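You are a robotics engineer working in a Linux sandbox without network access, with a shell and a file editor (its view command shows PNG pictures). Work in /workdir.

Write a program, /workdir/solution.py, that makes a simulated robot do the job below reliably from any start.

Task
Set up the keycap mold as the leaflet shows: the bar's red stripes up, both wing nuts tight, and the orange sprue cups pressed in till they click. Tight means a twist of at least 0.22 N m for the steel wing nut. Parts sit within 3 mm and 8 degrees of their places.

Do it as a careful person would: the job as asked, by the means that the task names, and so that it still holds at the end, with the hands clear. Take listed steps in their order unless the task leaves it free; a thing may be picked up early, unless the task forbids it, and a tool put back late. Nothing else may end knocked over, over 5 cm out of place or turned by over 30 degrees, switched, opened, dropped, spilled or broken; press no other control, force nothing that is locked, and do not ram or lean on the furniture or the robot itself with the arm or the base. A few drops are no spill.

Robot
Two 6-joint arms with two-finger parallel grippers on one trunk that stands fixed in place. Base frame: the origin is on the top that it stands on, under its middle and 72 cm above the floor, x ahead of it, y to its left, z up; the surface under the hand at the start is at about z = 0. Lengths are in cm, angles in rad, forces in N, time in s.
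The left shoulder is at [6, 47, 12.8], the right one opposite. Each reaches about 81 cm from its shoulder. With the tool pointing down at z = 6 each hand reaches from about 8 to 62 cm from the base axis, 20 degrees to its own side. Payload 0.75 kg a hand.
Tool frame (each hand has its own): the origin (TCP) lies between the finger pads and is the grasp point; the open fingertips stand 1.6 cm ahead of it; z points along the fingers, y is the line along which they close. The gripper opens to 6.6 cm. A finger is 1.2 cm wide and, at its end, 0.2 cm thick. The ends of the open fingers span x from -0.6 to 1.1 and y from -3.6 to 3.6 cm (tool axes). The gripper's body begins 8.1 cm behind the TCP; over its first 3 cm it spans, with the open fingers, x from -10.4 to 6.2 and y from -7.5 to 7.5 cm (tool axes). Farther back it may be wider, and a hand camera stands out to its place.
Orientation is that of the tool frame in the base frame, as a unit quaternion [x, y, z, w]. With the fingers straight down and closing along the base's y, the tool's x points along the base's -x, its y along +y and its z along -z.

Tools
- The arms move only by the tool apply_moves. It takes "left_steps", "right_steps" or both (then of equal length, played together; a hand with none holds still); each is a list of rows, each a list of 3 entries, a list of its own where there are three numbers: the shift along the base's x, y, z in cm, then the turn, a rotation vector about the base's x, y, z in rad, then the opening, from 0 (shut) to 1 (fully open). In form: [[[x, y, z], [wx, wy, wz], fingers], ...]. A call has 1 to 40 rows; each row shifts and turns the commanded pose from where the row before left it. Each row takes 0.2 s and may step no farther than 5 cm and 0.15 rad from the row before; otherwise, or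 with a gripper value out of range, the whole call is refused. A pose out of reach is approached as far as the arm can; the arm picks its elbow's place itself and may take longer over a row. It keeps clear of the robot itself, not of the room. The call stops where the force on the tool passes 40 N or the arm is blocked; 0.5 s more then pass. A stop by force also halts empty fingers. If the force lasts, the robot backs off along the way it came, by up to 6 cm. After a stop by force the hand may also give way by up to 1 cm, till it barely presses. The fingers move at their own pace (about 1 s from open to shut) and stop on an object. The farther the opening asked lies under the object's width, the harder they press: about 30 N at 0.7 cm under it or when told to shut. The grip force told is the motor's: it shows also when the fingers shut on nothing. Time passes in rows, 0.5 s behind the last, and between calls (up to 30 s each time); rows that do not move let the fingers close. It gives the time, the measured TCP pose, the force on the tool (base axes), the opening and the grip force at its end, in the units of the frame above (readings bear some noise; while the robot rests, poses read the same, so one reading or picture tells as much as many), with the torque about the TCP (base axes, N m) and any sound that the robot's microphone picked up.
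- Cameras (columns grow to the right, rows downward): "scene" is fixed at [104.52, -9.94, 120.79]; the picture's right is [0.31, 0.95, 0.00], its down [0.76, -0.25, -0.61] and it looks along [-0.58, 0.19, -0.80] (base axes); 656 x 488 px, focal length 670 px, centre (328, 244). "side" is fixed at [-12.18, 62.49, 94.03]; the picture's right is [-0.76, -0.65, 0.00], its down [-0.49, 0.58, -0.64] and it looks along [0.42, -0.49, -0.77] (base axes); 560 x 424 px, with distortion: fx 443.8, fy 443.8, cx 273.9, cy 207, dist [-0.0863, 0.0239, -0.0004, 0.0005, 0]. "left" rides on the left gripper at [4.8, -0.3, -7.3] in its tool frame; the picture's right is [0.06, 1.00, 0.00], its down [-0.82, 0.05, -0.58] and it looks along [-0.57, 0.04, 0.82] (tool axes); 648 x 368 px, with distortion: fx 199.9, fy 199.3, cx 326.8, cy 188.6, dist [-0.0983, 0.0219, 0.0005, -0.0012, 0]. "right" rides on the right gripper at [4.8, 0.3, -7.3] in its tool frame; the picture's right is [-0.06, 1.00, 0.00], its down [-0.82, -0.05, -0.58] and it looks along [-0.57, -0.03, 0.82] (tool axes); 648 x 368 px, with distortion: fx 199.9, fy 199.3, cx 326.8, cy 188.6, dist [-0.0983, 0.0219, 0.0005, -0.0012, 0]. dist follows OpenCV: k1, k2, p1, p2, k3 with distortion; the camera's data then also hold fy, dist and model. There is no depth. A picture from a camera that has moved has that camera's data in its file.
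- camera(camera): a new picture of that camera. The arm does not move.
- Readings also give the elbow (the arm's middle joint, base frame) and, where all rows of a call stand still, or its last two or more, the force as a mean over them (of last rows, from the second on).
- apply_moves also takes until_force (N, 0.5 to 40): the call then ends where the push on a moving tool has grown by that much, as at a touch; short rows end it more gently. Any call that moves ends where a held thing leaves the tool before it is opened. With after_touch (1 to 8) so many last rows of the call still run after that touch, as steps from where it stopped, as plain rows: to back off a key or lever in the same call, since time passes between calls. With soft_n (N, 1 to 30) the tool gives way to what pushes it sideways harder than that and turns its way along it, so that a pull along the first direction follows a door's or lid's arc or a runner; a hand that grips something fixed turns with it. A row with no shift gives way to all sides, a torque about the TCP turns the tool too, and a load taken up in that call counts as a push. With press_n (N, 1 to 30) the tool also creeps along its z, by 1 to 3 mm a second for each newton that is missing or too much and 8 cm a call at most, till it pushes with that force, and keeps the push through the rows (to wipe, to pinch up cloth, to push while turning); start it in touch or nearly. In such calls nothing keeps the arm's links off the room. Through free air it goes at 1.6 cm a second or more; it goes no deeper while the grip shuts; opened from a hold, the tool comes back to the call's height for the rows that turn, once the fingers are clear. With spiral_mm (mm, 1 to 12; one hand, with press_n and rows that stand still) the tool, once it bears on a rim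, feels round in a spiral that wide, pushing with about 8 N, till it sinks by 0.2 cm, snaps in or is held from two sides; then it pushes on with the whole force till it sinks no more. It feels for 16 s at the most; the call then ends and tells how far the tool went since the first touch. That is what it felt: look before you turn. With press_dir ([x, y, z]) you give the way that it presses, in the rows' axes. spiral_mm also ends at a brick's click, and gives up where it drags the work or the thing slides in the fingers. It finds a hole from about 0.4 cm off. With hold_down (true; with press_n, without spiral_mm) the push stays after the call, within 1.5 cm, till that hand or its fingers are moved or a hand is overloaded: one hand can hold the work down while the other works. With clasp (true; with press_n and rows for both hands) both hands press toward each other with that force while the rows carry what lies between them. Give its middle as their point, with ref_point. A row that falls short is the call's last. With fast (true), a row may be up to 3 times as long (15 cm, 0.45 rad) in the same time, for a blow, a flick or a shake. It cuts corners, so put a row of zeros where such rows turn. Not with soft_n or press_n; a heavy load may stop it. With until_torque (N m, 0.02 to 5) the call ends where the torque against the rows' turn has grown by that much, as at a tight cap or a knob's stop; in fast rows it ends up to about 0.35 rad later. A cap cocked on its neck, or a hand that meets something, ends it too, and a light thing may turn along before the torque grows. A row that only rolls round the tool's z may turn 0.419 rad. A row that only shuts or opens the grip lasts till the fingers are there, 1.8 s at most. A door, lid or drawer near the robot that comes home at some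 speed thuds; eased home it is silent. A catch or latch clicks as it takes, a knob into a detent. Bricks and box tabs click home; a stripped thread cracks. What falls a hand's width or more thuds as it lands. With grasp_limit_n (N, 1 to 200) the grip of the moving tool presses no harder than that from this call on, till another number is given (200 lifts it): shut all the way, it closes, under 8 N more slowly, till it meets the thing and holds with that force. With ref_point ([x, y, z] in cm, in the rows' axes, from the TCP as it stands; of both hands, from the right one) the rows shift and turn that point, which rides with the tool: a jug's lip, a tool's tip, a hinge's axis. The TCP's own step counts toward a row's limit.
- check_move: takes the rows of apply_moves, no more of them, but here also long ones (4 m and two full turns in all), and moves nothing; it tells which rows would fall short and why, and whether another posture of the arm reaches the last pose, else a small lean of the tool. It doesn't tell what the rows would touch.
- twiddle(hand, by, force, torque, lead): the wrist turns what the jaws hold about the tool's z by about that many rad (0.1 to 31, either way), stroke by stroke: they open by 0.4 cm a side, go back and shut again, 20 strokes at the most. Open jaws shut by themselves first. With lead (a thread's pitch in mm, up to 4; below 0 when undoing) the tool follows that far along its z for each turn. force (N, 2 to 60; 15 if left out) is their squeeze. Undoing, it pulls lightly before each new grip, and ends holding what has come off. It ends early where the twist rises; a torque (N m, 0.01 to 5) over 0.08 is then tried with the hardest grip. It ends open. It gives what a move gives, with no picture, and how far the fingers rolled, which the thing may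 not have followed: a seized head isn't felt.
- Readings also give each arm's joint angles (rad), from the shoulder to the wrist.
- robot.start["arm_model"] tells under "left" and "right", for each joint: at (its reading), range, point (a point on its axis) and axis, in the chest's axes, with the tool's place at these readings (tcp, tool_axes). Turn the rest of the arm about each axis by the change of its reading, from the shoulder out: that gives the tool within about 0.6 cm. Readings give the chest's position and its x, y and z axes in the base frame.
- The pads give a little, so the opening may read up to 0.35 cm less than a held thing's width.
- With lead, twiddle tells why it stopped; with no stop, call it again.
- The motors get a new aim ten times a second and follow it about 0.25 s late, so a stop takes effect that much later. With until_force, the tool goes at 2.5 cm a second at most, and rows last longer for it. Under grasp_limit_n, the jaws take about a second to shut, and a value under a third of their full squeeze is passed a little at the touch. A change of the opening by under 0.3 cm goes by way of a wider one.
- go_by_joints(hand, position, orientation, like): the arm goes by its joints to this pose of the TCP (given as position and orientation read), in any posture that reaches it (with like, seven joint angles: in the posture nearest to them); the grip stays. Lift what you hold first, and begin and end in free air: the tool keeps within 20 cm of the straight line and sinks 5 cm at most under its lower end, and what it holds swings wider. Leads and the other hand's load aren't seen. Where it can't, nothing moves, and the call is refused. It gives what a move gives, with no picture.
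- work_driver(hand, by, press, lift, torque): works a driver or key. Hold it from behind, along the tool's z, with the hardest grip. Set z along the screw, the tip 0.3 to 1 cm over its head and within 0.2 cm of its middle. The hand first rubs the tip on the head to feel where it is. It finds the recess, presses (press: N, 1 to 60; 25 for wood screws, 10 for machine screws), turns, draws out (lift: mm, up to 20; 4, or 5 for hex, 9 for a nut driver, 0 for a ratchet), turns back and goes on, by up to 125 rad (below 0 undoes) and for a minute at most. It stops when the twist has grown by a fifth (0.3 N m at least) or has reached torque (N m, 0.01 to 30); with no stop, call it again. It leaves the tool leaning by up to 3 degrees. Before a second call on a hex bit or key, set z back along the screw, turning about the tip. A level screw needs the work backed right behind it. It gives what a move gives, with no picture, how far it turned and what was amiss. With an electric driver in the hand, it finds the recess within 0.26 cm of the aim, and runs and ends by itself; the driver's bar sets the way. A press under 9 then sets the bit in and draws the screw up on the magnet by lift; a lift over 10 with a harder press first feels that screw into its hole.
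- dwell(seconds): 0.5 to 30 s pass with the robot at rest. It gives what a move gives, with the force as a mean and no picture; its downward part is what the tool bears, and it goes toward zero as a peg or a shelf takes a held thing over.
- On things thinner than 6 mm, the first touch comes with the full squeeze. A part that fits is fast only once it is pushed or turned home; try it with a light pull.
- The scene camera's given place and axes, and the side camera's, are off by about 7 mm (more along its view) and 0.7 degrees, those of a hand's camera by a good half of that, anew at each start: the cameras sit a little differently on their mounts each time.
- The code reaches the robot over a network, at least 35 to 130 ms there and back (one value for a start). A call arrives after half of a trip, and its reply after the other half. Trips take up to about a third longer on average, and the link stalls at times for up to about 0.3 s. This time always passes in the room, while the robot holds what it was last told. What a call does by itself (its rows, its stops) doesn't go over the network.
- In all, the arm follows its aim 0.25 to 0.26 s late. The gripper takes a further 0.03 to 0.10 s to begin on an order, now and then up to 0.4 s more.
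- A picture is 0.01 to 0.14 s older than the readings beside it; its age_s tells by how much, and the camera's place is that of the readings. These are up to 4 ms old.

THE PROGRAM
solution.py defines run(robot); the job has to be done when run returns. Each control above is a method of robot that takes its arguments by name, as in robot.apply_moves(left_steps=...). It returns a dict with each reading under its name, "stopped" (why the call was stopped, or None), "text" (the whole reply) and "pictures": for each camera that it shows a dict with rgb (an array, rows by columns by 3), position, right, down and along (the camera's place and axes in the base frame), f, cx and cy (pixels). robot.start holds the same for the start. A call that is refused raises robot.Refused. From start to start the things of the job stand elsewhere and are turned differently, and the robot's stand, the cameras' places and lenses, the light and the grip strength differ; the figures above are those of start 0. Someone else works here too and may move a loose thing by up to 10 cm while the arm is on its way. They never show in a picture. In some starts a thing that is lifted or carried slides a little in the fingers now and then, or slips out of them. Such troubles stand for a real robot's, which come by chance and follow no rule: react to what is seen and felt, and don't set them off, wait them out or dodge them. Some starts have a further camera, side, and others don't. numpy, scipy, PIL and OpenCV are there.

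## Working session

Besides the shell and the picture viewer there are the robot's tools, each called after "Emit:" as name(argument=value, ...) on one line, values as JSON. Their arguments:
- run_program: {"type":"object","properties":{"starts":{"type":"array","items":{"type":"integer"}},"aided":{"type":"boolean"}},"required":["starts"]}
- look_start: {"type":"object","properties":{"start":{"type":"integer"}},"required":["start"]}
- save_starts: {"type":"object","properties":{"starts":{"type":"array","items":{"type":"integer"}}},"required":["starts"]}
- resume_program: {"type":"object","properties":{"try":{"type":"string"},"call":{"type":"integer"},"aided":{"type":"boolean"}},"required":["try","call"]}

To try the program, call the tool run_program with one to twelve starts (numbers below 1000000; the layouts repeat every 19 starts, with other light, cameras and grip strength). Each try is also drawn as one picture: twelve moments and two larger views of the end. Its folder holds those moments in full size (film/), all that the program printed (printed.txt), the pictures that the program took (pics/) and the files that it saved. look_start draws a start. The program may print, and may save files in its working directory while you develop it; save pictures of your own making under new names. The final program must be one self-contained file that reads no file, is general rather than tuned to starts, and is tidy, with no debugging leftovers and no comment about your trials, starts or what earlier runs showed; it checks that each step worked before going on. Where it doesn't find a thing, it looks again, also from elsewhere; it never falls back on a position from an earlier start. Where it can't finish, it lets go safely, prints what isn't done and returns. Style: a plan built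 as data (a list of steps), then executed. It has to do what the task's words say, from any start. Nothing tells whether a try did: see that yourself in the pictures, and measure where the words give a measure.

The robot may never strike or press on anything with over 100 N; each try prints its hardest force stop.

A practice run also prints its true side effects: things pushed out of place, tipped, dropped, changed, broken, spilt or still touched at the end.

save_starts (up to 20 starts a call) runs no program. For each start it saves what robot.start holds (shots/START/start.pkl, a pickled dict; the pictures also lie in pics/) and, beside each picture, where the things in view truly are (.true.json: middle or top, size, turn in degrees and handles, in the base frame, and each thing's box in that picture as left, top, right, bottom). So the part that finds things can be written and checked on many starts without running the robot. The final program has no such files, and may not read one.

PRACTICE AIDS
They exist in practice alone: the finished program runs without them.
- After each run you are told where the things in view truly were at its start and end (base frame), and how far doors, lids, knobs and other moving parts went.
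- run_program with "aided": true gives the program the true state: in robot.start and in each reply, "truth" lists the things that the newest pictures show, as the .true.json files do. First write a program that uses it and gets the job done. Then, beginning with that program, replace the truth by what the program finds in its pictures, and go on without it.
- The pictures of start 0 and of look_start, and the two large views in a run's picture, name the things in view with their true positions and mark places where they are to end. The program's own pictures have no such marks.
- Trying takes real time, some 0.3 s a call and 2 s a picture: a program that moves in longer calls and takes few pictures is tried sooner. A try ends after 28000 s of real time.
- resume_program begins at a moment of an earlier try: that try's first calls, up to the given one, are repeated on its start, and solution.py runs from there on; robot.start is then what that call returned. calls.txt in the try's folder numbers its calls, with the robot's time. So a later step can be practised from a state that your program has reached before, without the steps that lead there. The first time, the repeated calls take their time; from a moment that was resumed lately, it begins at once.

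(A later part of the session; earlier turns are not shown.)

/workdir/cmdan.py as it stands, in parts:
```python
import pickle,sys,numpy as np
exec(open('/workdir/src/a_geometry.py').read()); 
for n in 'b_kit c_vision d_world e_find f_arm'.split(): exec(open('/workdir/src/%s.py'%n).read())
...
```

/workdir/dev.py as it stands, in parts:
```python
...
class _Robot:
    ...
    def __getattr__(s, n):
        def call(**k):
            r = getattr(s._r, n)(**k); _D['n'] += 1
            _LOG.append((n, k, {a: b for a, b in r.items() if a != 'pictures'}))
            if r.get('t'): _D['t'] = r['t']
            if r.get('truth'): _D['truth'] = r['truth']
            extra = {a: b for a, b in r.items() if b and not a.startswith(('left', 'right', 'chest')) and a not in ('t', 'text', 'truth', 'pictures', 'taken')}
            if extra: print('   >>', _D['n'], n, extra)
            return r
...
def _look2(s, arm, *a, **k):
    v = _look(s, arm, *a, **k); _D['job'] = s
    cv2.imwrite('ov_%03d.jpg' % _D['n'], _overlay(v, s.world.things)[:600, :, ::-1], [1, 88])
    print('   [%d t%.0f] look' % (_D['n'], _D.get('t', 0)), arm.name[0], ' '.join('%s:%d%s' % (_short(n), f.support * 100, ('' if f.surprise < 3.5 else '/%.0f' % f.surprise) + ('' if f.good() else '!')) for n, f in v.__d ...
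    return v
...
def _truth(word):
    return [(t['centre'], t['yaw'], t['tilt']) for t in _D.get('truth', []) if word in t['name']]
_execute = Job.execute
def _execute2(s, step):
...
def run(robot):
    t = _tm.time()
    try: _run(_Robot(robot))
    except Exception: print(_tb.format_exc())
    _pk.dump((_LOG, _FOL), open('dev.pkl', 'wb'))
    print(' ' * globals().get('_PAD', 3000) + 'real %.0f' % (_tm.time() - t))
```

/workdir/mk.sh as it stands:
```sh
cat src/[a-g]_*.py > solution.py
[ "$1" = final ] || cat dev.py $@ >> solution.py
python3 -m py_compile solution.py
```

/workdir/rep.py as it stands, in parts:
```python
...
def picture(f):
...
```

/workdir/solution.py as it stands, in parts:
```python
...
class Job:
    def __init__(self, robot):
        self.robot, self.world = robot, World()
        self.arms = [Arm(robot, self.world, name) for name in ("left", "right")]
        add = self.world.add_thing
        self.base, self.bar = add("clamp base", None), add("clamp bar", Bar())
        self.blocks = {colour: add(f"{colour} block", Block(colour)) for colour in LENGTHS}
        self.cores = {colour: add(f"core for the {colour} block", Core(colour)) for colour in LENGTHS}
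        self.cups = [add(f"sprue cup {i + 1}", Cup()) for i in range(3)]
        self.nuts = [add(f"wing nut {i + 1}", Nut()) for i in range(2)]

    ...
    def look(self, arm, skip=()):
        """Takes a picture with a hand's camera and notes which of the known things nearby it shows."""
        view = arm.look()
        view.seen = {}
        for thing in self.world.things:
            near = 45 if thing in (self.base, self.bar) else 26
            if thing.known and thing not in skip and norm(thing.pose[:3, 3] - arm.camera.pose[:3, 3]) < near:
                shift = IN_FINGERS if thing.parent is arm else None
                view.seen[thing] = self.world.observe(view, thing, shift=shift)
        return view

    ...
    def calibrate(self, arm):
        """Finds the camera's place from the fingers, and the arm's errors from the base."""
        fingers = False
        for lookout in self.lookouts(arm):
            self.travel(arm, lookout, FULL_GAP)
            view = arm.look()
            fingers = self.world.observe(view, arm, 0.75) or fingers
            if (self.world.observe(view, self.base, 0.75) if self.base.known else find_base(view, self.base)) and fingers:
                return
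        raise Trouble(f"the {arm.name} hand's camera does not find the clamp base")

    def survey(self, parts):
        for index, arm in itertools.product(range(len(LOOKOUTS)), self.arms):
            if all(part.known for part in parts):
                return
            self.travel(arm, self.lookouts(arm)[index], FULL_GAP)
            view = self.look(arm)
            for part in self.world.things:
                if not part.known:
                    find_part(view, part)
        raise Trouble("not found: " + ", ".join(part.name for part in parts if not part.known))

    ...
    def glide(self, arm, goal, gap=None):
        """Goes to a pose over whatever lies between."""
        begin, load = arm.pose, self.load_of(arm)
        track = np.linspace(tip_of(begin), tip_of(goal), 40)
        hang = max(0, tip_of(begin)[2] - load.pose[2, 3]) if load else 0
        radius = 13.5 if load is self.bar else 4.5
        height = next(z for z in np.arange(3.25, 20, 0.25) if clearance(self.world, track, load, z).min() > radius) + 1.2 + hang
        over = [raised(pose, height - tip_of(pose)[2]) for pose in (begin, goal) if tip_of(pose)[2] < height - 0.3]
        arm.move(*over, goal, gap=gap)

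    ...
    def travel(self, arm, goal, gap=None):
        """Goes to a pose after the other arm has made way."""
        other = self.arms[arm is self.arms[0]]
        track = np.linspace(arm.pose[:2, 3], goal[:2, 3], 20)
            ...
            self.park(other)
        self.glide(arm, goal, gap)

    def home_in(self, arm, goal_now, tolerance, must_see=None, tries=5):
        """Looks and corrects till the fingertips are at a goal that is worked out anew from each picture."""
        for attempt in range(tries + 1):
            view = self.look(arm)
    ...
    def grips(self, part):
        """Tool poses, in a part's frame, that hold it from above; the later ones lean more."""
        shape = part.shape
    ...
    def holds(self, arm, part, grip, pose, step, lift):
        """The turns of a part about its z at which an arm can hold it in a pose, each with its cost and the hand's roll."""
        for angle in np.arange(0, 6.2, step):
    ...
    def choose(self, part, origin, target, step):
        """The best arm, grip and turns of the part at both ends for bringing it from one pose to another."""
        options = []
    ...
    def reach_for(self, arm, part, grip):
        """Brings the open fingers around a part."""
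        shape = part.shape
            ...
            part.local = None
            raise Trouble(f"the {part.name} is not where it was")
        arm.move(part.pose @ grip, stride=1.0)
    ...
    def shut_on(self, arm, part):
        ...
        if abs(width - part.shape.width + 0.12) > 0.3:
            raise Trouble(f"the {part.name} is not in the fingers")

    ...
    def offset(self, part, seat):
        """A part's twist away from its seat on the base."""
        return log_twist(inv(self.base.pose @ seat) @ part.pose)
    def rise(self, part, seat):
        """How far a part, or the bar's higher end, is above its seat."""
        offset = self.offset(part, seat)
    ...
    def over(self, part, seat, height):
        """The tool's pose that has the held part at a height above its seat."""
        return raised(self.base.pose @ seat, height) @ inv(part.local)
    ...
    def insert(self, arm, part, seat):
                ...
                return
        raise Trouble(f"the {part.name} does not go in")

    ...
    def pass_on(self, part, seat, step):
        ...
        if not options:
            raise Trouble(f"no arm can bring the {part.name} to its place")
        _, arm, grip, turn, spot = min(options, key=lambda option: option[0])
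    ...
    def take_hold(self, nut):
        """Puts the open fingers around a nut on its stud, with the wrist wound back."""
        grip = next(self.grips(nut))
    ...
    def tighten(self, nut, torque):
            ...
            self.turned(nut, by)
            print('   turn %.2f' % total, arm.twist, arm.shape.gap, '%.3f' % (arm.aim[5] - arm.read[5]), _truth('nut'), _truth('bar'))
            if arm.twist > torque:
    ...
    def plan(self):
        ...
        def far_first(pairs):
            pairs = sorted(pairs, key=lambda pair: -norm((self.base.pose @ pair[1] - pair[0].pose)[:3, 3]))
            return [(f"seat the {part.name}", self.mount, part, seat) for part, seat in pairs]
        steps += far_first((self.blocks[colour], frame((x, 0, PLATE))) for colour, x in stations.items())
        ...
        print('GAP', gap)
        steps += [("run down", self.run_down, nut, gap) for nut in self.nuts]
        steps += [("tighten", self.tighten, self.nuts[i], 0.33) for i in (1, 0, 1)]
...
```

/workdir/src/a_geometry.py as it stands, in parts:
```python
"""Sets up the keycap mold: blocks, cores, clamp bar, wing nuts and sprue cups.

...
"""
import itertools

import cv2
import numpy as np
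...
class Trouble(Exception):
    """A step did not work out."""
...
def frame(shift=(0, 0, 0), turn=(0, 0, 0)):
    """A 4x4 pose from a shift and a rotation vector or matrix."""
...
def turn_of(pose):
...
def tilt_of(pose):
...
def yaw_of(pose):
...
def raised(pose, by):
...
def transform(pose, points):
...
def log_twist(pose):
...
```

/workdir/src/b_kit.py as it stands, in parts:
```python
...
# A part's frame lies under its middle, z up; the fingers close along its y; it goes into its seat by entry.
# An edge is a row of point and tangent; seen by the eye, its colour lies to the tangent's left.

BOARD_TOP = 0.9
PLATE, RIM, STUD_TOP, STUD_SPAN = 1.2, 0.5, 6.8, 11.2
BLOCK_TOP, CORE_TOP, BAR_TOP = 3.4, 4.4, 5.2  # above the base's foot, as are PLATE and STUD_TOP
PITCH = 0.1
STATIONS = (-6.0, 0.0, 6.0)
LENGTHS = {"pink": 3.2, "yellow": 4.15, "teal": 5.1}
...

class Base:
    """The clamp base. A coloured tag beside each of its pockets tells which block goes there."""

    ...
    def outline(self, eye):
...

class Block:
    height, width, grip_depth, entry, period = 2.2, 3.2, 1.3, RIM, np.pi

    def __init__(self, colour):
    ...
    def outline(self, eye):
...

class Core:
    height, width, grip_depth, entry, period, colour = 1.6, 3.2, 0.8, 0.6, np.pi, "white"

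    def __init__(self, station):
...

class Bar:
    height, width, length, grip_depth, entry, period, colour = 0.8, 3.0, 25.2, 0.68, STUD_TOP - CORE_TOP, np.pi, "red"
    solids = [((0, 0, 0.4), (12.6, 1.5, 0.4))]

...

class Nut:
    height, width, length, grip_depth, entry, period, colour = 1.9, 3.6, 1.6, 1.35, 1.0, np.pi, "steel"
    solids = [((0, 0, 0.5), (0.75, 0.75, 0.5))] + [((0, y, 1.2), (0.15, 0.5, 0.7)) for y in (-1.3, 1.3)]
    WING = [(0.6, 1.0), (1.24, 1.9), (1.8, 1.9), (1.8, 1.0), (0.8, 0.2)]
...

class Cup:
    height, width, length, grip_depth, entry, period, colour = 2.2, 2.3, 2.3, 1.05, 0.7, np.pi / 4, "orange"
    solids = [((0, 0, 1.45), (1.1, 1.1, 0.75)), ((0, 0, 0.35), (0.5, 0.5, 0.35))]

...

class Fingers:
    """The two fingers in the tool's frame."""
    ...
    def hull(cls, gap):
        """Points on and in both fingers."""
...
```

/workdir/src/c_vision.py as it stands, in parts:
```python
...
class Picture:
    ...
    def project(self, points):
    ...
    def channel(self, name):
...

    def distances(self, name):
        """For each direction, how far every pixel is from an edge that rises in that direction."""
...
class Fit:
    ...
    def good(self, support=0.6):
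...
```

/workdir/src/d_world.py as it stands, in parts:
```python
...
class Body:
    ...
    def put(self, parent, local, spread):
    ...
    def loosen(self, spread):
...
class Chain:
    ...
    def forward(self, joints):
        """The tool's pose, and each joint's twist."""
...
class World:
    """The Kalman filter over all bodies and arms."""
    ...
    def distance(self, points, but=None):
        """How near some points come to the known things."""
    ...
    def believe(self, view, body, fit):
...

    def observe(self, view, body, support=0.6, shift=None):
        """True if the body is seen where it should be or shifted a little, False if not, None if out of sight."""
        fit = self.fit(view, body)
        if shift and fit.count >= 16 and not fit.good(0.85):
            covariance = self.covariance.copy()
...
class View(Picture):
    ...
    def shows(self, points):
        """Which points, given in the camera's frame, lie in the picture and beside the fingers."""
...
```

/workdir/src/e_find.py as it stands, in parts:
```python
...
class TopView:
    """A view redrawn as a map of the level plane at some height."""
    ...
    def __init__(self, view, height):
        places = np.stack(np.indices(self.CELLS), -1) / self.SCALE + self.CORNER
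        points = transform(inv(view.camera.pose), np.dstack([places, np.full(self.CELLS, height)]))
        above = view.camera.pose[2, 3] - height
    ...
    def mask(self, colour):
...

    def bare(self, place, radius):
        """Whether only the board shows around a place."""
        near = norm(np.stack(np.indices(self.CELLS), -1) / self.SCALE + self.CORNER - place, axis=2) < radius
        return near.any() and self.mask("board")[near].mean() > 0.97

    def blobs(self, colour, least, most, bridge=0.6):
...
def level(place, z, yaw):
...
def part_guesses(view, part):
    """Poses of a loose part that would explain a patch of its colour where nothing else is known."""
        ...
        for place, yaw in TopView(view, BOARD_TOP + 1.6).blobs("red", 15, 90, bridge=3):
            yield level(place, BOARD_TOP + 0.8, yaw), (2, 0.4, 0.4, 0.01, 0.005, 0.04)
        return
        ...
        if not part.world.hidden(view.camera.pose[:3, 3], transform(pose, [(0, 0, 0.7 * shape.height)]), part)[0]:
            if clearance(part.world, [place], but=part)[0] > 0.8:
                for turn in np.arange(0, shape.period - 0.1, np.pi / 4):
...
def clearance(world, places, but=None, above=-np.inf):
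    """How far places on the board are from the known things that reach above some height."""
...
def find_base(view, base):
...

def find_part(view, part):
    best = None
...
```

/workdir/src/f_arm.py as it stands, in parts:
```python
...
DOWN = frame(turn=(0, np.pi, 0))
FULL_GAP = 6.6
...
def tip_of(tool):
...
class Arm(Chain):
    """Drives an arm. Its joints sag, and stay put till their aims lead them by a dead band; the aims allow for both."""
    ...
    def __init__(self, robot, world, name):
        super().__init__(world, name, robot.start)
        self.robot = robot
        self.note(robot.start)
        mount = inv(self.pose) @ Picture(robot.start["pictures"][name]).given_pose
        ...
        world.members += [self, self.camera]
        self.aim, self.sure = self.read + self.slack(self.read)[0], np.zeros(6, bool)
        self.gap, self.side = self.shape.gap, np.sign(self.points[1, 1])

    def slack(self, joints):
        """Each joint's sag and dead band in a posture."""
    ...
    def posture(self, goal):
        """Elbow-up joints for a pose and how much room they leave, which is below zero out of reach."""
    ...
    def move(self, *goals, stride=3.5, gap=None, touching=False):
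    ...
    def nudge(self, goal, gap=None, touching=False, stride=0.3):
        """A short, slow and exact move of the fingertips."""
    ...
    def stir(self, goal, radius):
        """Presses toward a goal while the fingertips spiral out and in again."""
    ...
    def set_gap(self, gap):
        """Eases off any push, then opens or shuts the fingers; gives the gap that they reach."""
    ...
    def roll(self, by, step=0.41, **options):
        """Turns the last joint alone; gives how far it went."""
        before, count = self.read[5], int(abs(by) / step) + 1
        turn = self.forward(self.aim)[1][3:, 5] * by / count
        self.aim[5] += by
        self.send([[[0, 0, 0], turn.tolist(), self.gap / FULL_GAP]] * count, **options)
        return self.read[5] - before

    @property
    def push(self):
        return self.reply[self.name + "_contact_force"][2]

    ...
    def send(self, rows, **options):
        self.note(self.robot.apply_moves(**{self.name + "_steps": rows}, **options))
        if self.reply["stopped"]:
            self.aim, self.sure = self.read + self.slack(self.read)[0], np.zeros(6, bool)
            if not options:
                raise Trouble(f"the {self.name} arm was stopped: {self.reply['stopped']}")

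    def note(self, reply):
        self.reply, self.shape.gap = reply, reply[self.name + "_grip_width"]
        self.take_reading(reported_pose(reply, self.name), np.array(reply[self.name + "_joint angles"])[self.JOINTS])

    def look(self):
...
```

```bash
cd /workdir && python3 - <<'E'
def sub(p,*pairs):
    s=open(p).read()
    for a,b in pairs:
        assert s.count(a)==1,(p,a,s.count(a)); s=s.replace(a,b)
    open(p,'w').write(s)
open('ed.py','w').write('''def sub(p,*pairs):
    s=open(p).read()
    for a,b in pairs:
        assert s.count(a)==1,(p,a,s.count(a)); s=s.replace(a,b)
    open(p,'w').write(s)
def cut(p,a,b,new):
    s=open(p).read(); i=s.index(a); j=s.index(b,i) if b else len(s)
    open(p,'w').write(s[:i]+new+s[j:])
''')
from ed import *
sub('src/b_kit.py',
('''class Base:
    """The clamp base.''','''class Shape:
    seen, found = 0.6, 0.8  # the share of its edges that must show where it is expected, and where it is sought
    period = np.pi  # it looks the same when turned so far
    symmetry = np.pi  # it fits its seat when turned so far


class Base(Shape):
    """The clamp base.'''),
('''class Block:
    height, width, grip_depth, entry, period = 2.2, 3.2, 1.3, RIM, np.pi
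''','''class Block(Shape):
    height, width, grip_depth, entry = 2.2, 3.2, 1.3, RIM
    stages = [(-0.1, 0.2)]
'''),
('''class Core:
    height, width, grip_depth, entry, period, colour = 1.6, 3.2, 0.8, 0.6, np.pi, "white"
''','''class Core(Shape):
    height, width, grip_depth, entry, colour, found = 1.6, 3.2, 0.8, 0.6, "white", 0.9
    stages = [(0.0, 0.3)]
'''),
('''class Bar:
    height, width, length, grip_depth, entry, period, colour = 0.8, 3.0, 25.2, 0.68, STUD_TOP - CORE_TOP, np.pi, "red"
''','''class Bar(Shape):
    height, width, length, grip_depth, entry, colour = 0.8, 3.0, 25.2, 0.68, STUD_TOP - CORE_TOP, "red"
    stages = [(entry - 0.6, entry - 0.3), (-0.2, 0.13)]
'''),
('''class Nut:
    height, width, length, grip_depth, entry, period, colour = 1.9, 3.6, 1.6, 1.35, 1.0, np.pi, "steel"
''','''class Nut(Shape):
    height, width, length, grip_depth, entry, colour = 1.9, 3.6, 1.6, 1.35, 1.0, "steel"
    seen, found, symmetry = 0.45, 0.66, np.pi / 4
    stages = [(0.4, 0.7), (0.05, 0.4)]
'''),
('''class Cup:
    height, width, length, grip_depth, entry, period, colour = 2.2, 2.3, 2.3, 1.05, 0.7, np.pi / 4, "orange"
''','''class Cup(Shape):
    height, width, length, grip_depth, entry, colour = 2.2, 2.3, 2.3, 1.05, 0.7, "orange"
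    period = symmetry = np.pi / 4
    stages = [(0.1, 0.4)]
'''),
('class Fingers:','class Fingers(Shape):'),
("# An edge is a row","# A stage of that way is a height above the seat to aim at, and one that the part must then be below.\n# An edge is a row"))
sub('src/d_world.py',
('''    def observe(self, view, body, support=0.6, shift=None):
        """True if the body is seen where it should be or shifted a little, False if not, None if out of sight."""
        fit = self.fit(view, body)
        if shift and fit.count >= 16 and not fit.good(0.85):''','''    def observe(self, view, body, support=None, shift=None):
        """True if the body is seen where it should be or shifted a little, False if not, None if out of sight."""
        fit, support = self.fit(view, body), support or body.shape.seen
        if shift and fit.count >= 16 and not fit.good(body.shape.found):'''))
sub('src/c_vision.py',('''    def distances(self, name):''','''    def light_at(self, points):
        return cv2.remap(self.channel("light"), self.project(points)[None].astype(np.float32), None, cv2.INTER_LINEAR)[0]

    def distances(self, name):'''))
cut('src/e_find.py','def find_part',None,'''def convincing(view, shape, fit):
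    """Whether nearly all of a part shows; a nut must also show its dark hole."""
    whole = sum(len(edges) for _, edges in shape.outline(inv(fit.pose)[:3, 3]))
    if isinstance(shape, Nut):
        hole, *hub = view.light_at(transform(fit.pose, [(x, 0, Nut.entry) for x in (0, -0.55, 0.55)]))
        if hole > 0.55 * min(hub):
            return False
    return fit.good(shape.found) and fit.count > 0.75 * whole


def find_part(view, part):
    fits = []
    for pose, spread in part_guesses(view, part):
        part.put(None, pose, spread)
        fit = part.world.fit(view, part)
        if convincing(view, part.shape, fit):
            fits.append((fit, pose, spread))
    part.local = None
    if fits:
        fit, pose, spread = max(fits, key=lambda entry: entry[0].support)
        part.put(None, pose, spread)
        part.world.believe(view, part, fit)
    return part.known


''')
sub('src/e_find.py',('''    def bare(self, place, radius):
        """Whether only the board shows around a place."""
        near = norm(np.stack(np.indices(self.CELLS), -1) / self.SCALE + self.CORNER - place, axis=2) < radius
        return near.any() and self.mask("board")[near].mean() > 0.97
''','''    def bare(self, place, radius):
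        """The share of a disc in which only the board shows."""
        near = norm(self.places - place, axis=2) < radius
        return self.mask("board")[near].sum() / max(near.sum(), 1)
'''),('''        places = np.stack(np.indices(self.CELLS), -1) / self.SCALE + self.CORNER
        points = transform(inv(view.camera.pose), np.dstack([places,''','''        self.places = np.stack(np.indices(self.CELLS), -1) / self.SCALE + self.CORNER
        points = transform(inv(view.camera.pose), np.dstack([self.places,'''),
("            if clearance(part.world, [place], but=part)[0] > 0.8:","            if clearance(part.world, [place], but=part)[0] > 0.8 and top.bare(place, 4) > 0.25:"),
("            yield level(place, BOARD_TOP + 0.8, yaw), (2, 0.4, 0.4, 0.01, 0.005, 0.04)","            yield level(place, BOARD_TOP + 0.8, yaw), (2, 0.4, 0.4, 0.01, 0.02, 0.04)"))
sub('src/f_arm.py',('''        self.robot = robot
''','''        self.robot, self.heard = robot, []
        self.wrist_way = np.sign(self.axes[5] @ self.tool[:3, 2])
'''),('''        """Turns the last joint alone; gives how far it went."""
        before, count = self.read[5], int(abs(by) / step) + 1
        turn = self.forward(self.aim)[1][3:, 5] * by / count
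        self.aim[5] += by
        self.send([[[0, 0, 0], turn.tolist(), self.gap / FULL_GAP]] * count, **options)
        return self.read[5] - before
''','''        """Turns the last joint alone, about the tool's z; gives how far it went."""
        before, count = self.wrist, int(abs(by) / step) + 1
        turn = self.forward(self.aim)[1][3:, 5] * self.wrist_way * by / count
        self.aim[5] += self.wrist_way * by
        self.send([[[0, 0, 0], turn.tolist(), self.gap / FULL_GAP]] * count, **options)
        return self.wrist - before

    @property
    def wrist(self):
        return self.wrist_way * self.read[5]
'''),('''        self.note(self.robot.apply_moves(**{self.name + "_steps": rows}, **options))
''','''        try:
            self.note(self.robot.apply_moves(**{self.name + "_steps": rows}, **options))
        except self.robot.Refused as refusal:
            self.forget_aim()
            raise Trouble(f"the {self.name} arm refused a move: {refusal}") from refusal
'''),('''            self.aim, self.sure = self.read + self.slack(self.read)[0], np.zeros(6, bool)
            if not options:
                raise Trouble(f"the {self.name} arm was stopped: {self.reply['stopped']}")
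''','''            self.forget_aim()
            if not options:
                raise Trouble(self.reply["stopped"])

    def forget_aim(self):
        self.aim, self.sure = self.read + self.slack(self.read)[0], np.zeros(6, bool)
'''),('''        self.aim, self.sure = self.read + self.slack(self.read)[0], np.zeros(6, bool)
        self.gap, self.side''','''        self.forget_aim()
        self.gap, self.side'''),
('''reply, reply[self.name + "_grip_width"]
''','''reply, reply[self.name + "_grip_width"]
        self.heard += re.findall(r"\\w+", str(reply.get("heard") or ""))
'''))
sub('src/a_geometry.py',('import itertools\n','import itertools\nimport re\n'))
E
cat > src/g_job.py <<'E'
# ---------------------------------------------------------------- the job

LOOKOUTS = [(25, 12, 21), (34, 26, 17), (21, 27, 17), (36, 8, 18), (20, 5, 18), (40, 36, 20), (26, 40, 20)]
IN_FINGERS = (0.25, 0.02, 0.35, 0.01, 0.08, 0.01)
ON_STUD = (0.02, 0.02, 0.03, 0.003, 0.003, 0.06)
AT_REST = (0.25, 0.25, 0.02, 0.004, 0.004, 0.08)
LET_GO = (0.1, 0.1, 0.15, 0.03, 0.03, 0.03)
OPEN_BY = 1.4
FAR_EDGE = 47.0


class Job:
    def __init__(self, robot):
        self.robot, self.world = robot, World()
        self.arms = [Arm(robot, self.world, name) for name in ("left", "right")]
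        add = self.world.add_thing
        self.base, self.bar = add("clamp base", None), add("clamp bar", Bar())
        self.blocks = {colour: add(f"{colour} block", Block(colour)) for colour in LENGTHS}
        self.cores = {colour: add(f"core for the {colour} block", Core(colour)) for colour in LENGTHS}
        self.cups = [add(f"sprue cup {i + 1}", Cup()) for i in range(3)]
        self.nuts = [add(f"wing nut {i + 1}", Nut()) for i in range(2)]

    # ---- looking

    def look(self, arm):
        """Takes a picture with a hand's camera and notes which of the known things nearby it shows."""
        view = arm.look()
        view.seen = {}
        for thing in self.world.things:
            near = 45 if thing in (self.base, self.bar) else 26
            if thing.known and norm(thing.pose[:3, 3] - arm.camera.pose[:3, 3]) < near:
                shift = IN_FINGERS if thing.parent is arm else None if thing.parent else AT_REST
                view.seen[thing] = self.world.observe(view, thing, shift=shift)
        return view

    def lookouts(self, arm):
        return [frame((x, y * arm.side, z)) @ DOWN for x, y, z in LOOKOUTS]

    def calibrate(self, arm):
        """Finds the camera's place from the fingers, and the arm's errors from the base."""
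        fingers = False
        for lookout in self.lookouts(arm):
            self.travel(arm, lookout, FULL_GAP)
            view = arm.look()
            fingers = self.world.observe(view, arm, 0.75) or fingers
            if (self.world.observe(view, self.base, 0.75) if self.base.known else find_base(view, self.base)) and fingers:
                return
        raise Trouble(f"the {arm.name} hand's camera does not find the clamp base")

    def survey(self, parts):
        for index, arm in itertools.product(range(len(LOOKOUTS)), self.arms):
            if all(part.known for part in parts):
                return
            self.travel(arm, self.lookouts(arm)[index], FULL_GAP)
            view = self.look(arm)
            for part in self.world.things:
                if not part.known:
                    find_part(view, part)
        raise Trouble("not found: " + ", ".join(part.name for part in parts if not part.known))

    # ---- moving about

    def load_of(self, arm):
        return next((thing for thing in self.world.things if thing.known and thing.parent is arm), None)

    def glide(self, arm, goal, gap=None):
        """Goes to a pose over whatever lies between."""
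        begin, load = arm.pose, self.load_of(arm)
        track = np.linspace(tip_of(begin), tip_of(goal), 40)
        hang = max(0, tip_of(begin)[2] - load.pose[2, 3]) if load else 0
        radius = 13.5 if load is self.bar else 4.5
        height = next(z for z in np.arange(3.25, 20, 0.25) if clearance(self.world, track, load, z).min() > radius) + 1.2 + hang
        over = [raised(pose, height - tip_of(pose)[2]) for pose in (begin, goal) if tip_of(pose)[2] < height - 0.3]
        arm.move(*over, goal, gap=gap)

    def park(self, arm):
        self.glide(arm, frame((24, 35 * arm.side, 16)) @ DOWN)

    def travel(self, arm, goal, gap=None):
        """Goes to a pose after the other arm has made way."""
        other = self.arms[arm is self.arms[0]]
        track = np.linspace(arm.pose[:2, 3], goal[:2, 3], 20)
        if norm(track - other.pose[:2, 3], axis=1).min() < 23 or other.side * other.pose[1, 3] < 11:
            self.park(other)
        self.glide(arm, goal, gap)

    def home_in(self, arm, goal_now, tolerance, must_see=(), tries=5):
        """Looks and corrects till the fingertips are at a goal that is worked out anew from each picture."""
        for attempt in range(tries + 1):
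            view = self.look(arm)
            for thing in must_see:
                if not view.seen.get(thing):
                    raise Trouble(f"the {thing.name} is not where it was")
            goal = goal_now()
            miss, turn = tip_of(goal) - tip_of(arm.pose), turn_of(goal @ inv(arm.pose))
            _p('miss', miss.round(2), np.degrees(turn).round(1))
            if attempt == tries or (norm(miss * (1, 1, 0.25)) < tolerance and abs(turn[2]) < 0.015 and norm(turn) < 0.03):
                return
            if norm(miss[:2]) > 0.35 or norm(turn[:2]) > 0.025:
                arm.move(goal, stride=0.5)
            else:
                arm.nudge(goal)

    # ---- picking and placing

    def grips(self, part):
        """Tool poses, in a part's frame, that hold it from above; the later ones lean more."""
        shape = part.shape
        for lean in (0,) if isinstance(shape, (Nut, Bar)) else (0, 0.14, -0.14, 0.28, -0.28):
            yield (frame((0, 0, shape.height - shape.grip_depth), (0, lean, 0)) @ DOWN
                   @ frame((0 if isinstance(shape, Nut) else -Fingers.MIDDLE, 0, -Fingers.TIP)))

    def holds(self, arm, part, grip, pose, step, lift):
        """The turns of a part about its z at which an arm can hold it in a pose, each with its cost and the hand's roll."""
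        for angle in np.arange(0, 6.2, step):
            turn = frame(turn=(0, 0, angle))
            tool = pose @ turn @ grip
            joints, room = arm.posture(raised(tool, lift))
            free = self.world.distance(transform(tool, Fingers.hull(part.shape.width + OPEN_BY)), part)
            if room > 0 and free > 0:
                overhang = transform(tool, [(-10.4, y, -10) for y in (-7.5, 7.5)])[:, 0].max() - FAR_EDGE
                cost = 4 * max(0, 0.35 - room) + 4 * max(0, 0.7 - free) + 0.2 * max(0, overhang) + 0.15 * abs(joints[5])
                yield cost, turn, joints[5] * arm.wrist_way

    def choose(self, part, origin, target, step):
        """The best arm, grip and turns of the part at both ends for bringing it from one pose to another."""
        options = []
        for arm, grip in itertools.product(self.arms, self.grips(part)):
            ends = list(self.holds(arm, part, grip, target, step, part.shape.entry + 2))
            for first, last in itertools.product(ends and self.holds(arm, part, grip, origin, part.shape.period, 5), ends):
                cost = first[0] + last[0] + 4 * tilt_of(grip @ DOWN) + 0.15 * abs(first[2] - last[2])
                options.append((cost, arm, grip, first[1], last[1]))
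        return min(options, key=lambda option: option[0], default=None)

    def reach_for(self, arm, part, grip):
        """Brings the open fingers around a part."""
        shape = part.shape
        self.travel(arm, raised(part.pose @ grip, shape.grip_depth + 1.7), shape.width + OPEN_BY)
        if not part.parent:
            part.loosen((0.1, 0.1, 0, 0, 0, 0.03))
        if not self.look(arm).seen.get(part):
            if not part.parent:
                part.local = None
            raise Trouble(f"the {part.name} is not where it was")
        arm.move(part.pose @ grip, stride=1.0)
        self.home_in(arm, lambda: part.pose @ grip, 0.13, must_see=[part])

    def grasps(self, arm, part):
        return abs(arm.shape.gap - part.shape.width + 0.12) < 0.3

    def shut_on(self, arm, part):
        arm.set_gap(part.shape.width - 1.2)
        if not self.grasps(arm, part):
            raise Trouble(f"the {part.name} is not in the fingers")

    def pick(self, arm, part, grip):
        _p('pick', part.name, arm.name, np.degrees(tilt_of(grip @ DOWN)).round(), grip=grip)
        self.reach_for(arm, part, grip)
        self.shut_on(arm, part)
        held = inv(arm.pose) @ part.pose
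        held[1, 3] = 0
        part.origin = part.pose
        part.put(arm, held, (0.06, 0.05, 0.06, 0.02, 0.03, 0.02))
        arm.heard.clear()

    def offset(self, part, seat):
        """A part's twist away from its seat on the base."""
        return log_twist(inv(self.base.pose @ seat) @ part.pose)

    def rise(self, part, seat):
        """How far a part, or the bar's higher end, is above its seat."""
        offset = self.offset(part, seat)
        return offset[2] + abs(offset[4]) * STUD_SPAN * (part is self.bar)

    def over(self, part, seat, height):
        """The tool's pose that has the held part at a height above its seat."""
        return raised(self.base.pose @ seat, height) @ inv(part.local)

    def clicked(self, arm):
        return bool({"snap", "click"} & set(arm.heard))

    def work_down(self, arm, part, seat, aim, level):
        """Lowers a part onto its seat and stirs it there till it has sunk below a level."""
        lower = arm.move if self.offset(part, seat)[2] - aim > 1.5 else arm.nudge
        lower(self.over(part, seat, aim), stride=0.3, touching=True)
        for radius in (0.25, 0.35, None):
            part.loosen((0.05, 0.01, 0.05, 0.005, 0.03, 0.005))
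            seen = self.look(arm).seen.get(part)
            _p('down', self.offset(part, seat).round(3), arm.reply[arm.name + '_contact_force'])
            if (seen and self.rise(part, seat) < level) or (part in self.cups and self.clicked(arm)):
                return True
            if radius:
                arm.stir(self.over(part, seat, self.offset(part, seat)[2] - 0.4), radius)
        return False

    def insert(self, arm, part, seat):
        """Carries a held part to its seat and works it in."""
        entry = part.shape.entry
        self.travel(arm, self.over(part, seat, entry + 1.4))
        part.loosen((0.05, 0.02, 0.05, 0.01, 0.03, 0.01))
        self.look(arm)
        _p('held', part=part)
        for attempt in range(3):
            arm.move(self.over(part, seat, entry + 0.4), stride=0.5)
            self.home_in(arm, lambda: self.over(part, seat, entry + 0.4), 0.08, must_see=[part])
            if all(self.work_down(arm, part, seat, *stage) for stage in part.shape.stages):
                return
        raise Trouble(f"the {part.name} does not go in")

    def press_home(self, arm, cup, seat):
        for depth in np.arange(0.2, 3, 0.3):
            if self.clicked(arm) or arm.push > 25:
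                break
            arm.nudge(self.over(cup, seat, -depth), touching=True)
            _p('press', round(depth, 1), arm.reply[arm.name + '_contact_force'], self.offset(cup, seat))
        if not self.clicked(arm):
            raise Trouble(f"the {cup.name} does not click")

    def let_go(self, arm, width):
        arm.set_gap(width + OPEN_BY)
        arm.move(raised(arm.pose, 3), stride=1.0)

    def release(self, arm, part, seat):
        """Lets go of a part and checks that it stays in its seat."""
        part.put(self.base, seat, LET_GO)
        self.let_go(arm, part.shape.width)
        seen, offset = self.look(arm).seen.get(part), self.offset(part, seat)
        _p('left', offset.round(3), self.rise(part, seat).round(2))
        if not seen:
            part.local = None
        if not seen or norm(offset[:2]) > 0.3 or offset[2] > 0.25 or norm(offset[3:5]) > 0.1:
            raise Trouble(f"the {part.name} does not sit right")

    def set_down(self, arm, part, pose):
        self.travel(arm, raised(pose, 1.2) @ inv(part.local))
        self.look(arm)
        arm.move(raised(pose, -0.1) @ inv(part.local), stride=0.4, touching=True)
        part.put(None, frame(np.append(part.pose[:2, 3] - pose[:2, 3], 0)) @ pose, AT_REST)
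        self.let_go(arm, part.shape.width)
        self.look(arm)

    def relays(self, part, seat, top):
        """Ways of bringing a part to a bare spot of the board from which an arm can bring it to its seat."""
        for x, y in itertools.product((0, -4, 4), (8.5, -8.5)):
            spot = self.base.pose @ frame((x, y, 0))
            if top.bare(spot[:2, 3], 2.5) > 0.97 and clearance(self.world, [spot[:2, 3]], part)[0] > 3:
                there = self.choose(part, part.pose, spot, np.pi / 2)
                on = there and self.choose(part, spot @ there[4], self.base.pose @ seat, part.shape.symmetry)
                if on:
                    yield (there[0] + on[0], *there[1:4], spot @ there[4])

    def pass_on(self, part, seat):
        """Sets a part down within reach of the arm that can seat it."""
        arm = min(self.arms, key=lambda arm: norm(arm.points[1] - part.pose[:3, 3]))
        for lookout in sorted(self.lookouts(arm), key=lambda pose: norm((pose - self.base.pose)[:2, 3]))[:3]:
            self.travel(arm, lookout, FULL_GAP)
            options = list(self.relays(part, seat, TopView(self.look(arm), BOARD_TOP)))
            if options:
                _, arm, grip, turn, spot = min(options, key=lambda option: option[0])
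                _p('spot', len(options), spot[:2, 3])
                part.put(None, part.pose @ turn, AT_REST)
                self.pick(arm, part, grip)
                return self.set_down(arm, part, spot)
        raise Trouble(f"no arm can bring the {part.name} to its place")

    def mount(self, part, seat):
        self.survey([part])
        for _ in range(3):
            choice = self.choose(part, part.pose, self.base.pose @ seat, part.shape.symmetry)
            if choice:
                break
            self.pass_on(part, seat)
        else:
            raise Trouble(f"no arm can bring the {part.name} to its place")
        _, arm, grip, a, b = choice
        seat = seat @ b
        part.put(None, part.pose @ a, AT_REST)
        self.pick(arm, part, grip)
        self.insert(arm, part, seat)
        if part in self.cups:
            self.press_home(arm, part, seat)
        self.release(arm, part, seat)
        if part in self.nuts:
            part.put(self.base, level(seat[:2, 3], seat[2, 3], yaw_of(part.local)), (0.02, 0.02, 0.03, 0.003, 0.003, 0.1))

    # ---- turning the nuts

    def take_hold(self, nut):
        """Puts the open fingers around a nut on its stud, with the wrist wound back."""
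        grip = next(self.grips(nut))
        options = [(cost - 0.15 * abs(roll) + abs(roll + 1.3), arm, turn) for arm in self.arms
                   for cost, turn, roll in self.holds(arm, nut, grip, nut.pose, np.pi, 3)]
        _, arm, turn = min(options, key=lambda option: option[0])
        nut.put(self.base, nut.local @ turn, ON_STUD)
        self.reach_for(arm, nut, grip)
        return arm, grip

    def turn(self, arm, nut, by, **options):
        """Turns a held nut clockwise."""
        by = arm.roll(by, **options)
        nut.put(self.base, nut.local @ frame((0, 0, -PITCH * by / (2 * np.pi)), (0, 0, -by)), ON_STUD)
        return by

    def wind_back(self, arm, nut, grip):
        arm.set_gap(Nut.width + OPEN_BY)
        arm.roll(-np.pi)
        nut.put(self.base, nut.local @ frame(turn=(0, 0, np.pi)), ON_STUD)
        self.home_in(arm, lambda: nut.pose @ grip, 0.16)

    def run_down(self, nut, gap):
        arm, grip = self.take_hold(nut)
        left = (STUD_TOP - Nut.entry - BAR_TOP - gap) / PITCH * 2 * np.pi
        while left > 0.1:
            self.shut_on(arm, nut)
            by = self.turn(arm, nut, min(left, 1.8 - arm.wrist), until_torque=0.2)
            _p('stroke', round(by, 2), arm.twist, arm.shape.gap, nut.local[2, 3].round(2), _truth('nut'))
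            left -= by
            if arm.reply['stopped']:
                break
            if left > 0.1:
                self.wind_back(arm, nut, grip)
        self.let_go(arm, Nut.width)

    def tighten(self, nut, torque):
        arm, grip = self.take_hold(nut)
        self.shut_on(arm, nut)
        total = 0
        for _ in range(40):
            total += self.turn(arm, nut, 0.2 if arm.twist < 0.14 else 0.08)
            _p('turn %.2f' % total, arm.twist, arm.shape.gap, '%.3f' % (arm.aim[5] - arm.read[5]), _truth('nut'), _truth('bar'), _truth('base'))
            if arm.twist > torque or not self.grasps(arm, nut):
                break
            if arm.wrist > 2.2:
                self.wind_back(arm, nut, grip)
                self.shut_on(arm, nut)
        self.let_go(arm, Nut.width)

    def get_bearings(self):
        for arm in self.arms:
            self.calibrate(arm)
        self.survey(self.world.things)

    def plan(self):
        steps, stations = [], self.base.shape.stations
        def far_first(pairs):
            pairs = sorted(pairs, key=lambda pair: -norm((self.base.pose @ pair[1] - pair[0].pose)[:3, 3]))
            return [(f"seat the {part.name}", self.mount, part, seat) for part, seat in pairs]
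        steps += far_first((self.blocks[colour], frame((x, 0, PLATE))) for colour, x in stations.items())
        steps += far_first((self.cores[colour], frame((x, 0, BLOCK_TOP - Core.entry))) for colour, x in stations.items())
        steps += far_first([(self.bar, frame((0, 0, CORE_TOP)))])
        steps += far_first(zip(self.nuts, [frame((x, 0, STUD_TOP - Nut.entry)) for x in (-STUD_SPAN, STUD_SPAN)]))
        steps += [("run down", self.run_down, nut, 0.0) for nut in self.nuts]
        steps += [("tighten", self.tighten, self.nuts[i], 0.36) for i in (1, 0, 1)]
        steps += far_first(zip(self.cups, [frame((x, 0, BAR_TOP - Cup.entry)) for x in STATIONS]))
        return steps

    def recover(self):
        """Frees both hands: a part that is still held goes back to where it was picked up."""
        for arm in self.arms:
            part = self.load_of(arm)
            if part and self.grasps(arm, part):
                self.set_down(arm, part, part.origin)
            elif part:
                part.local = None
                _p('LOST', _truth(part.name.split()[-1 if part in self.blocks.values() else 0 if 'core' in part.name else 1]), 'from', part.origin[:3, 3], 'hand', arm.pose[:3, 3])
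            elif arm.gap < arm.shape.gap - 0.3:
                self.let_go(arm, arm.shape.gap)

    def execute(self, step):
        name, action, *arguments = step
        for attempt in range(4):
            try:
                self.recover()
                return action(*arguments)
            except Trouble as trouble:
                print('TROUBLE', trouble)
                if 'not found' in str(trouble):
                    break
        raise Trouble("gave up")


def run(robot):
    job = Job(robot)
    job.get_bearings()
    for step in job.plan():
        job.execute(step)
    for arm in job.arms:
        job.park(arm)

E
python3 - <<'E'
from ed import *
sub('dev.py',("_execute = Job.execute","""def _p(*a, grip=None, part=None):
    if grip is not None: _D['grip'] = grip
    if part is not None: a += (log_twist(part.local @ _D['grip']).round(2),)
    print('  ', *a)
_execute = Job.execute"""),("('' if f.good() else '!')","('' if f.good(.45 if 'nut' in n else .6) else '!')"),
("    t = _tm.time()\n","    t = _tm.time(); _pk.dump(robot.start, open('start.pkl', 'wb'))\n"),
("if b and not a.startswith(('left', 'right', 'chest'))","if b and not a.startswith(('left', 'right', 'chest', 'stopped '))"),
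("print(' ' * globals().get('_PAD', 3000) + 'real","print('\\n' * globals().get('_PAD', 3000) + 'real"))
E
sh mk.sh; grep -o '"name": "[^"]*"' shots/0/pics/*scene.true.json | sort -u | tr '\n' ' '
```

```text
"name": "keycap mold board" "name": "large mold core" "name": "medium mold core" "name": "mold clamp bar" "name": "mold clamp base" "name": "pink mold block" "name": "small mold core" "name": "sprue cup" "name": "steel wing nut" "name": "teal mold block" "name": "yellow mold block" "name": "yellow tray" 
```

```bash
cd /workdir && python3 - <<'E'
from ed import *
sub('dev.py',("print('\\n' * globals()","print(' ' * globals()"))
E
sh mk.sh; cat src/[a-g]_*.py > old/s009.py
```

```text
(no output)
```

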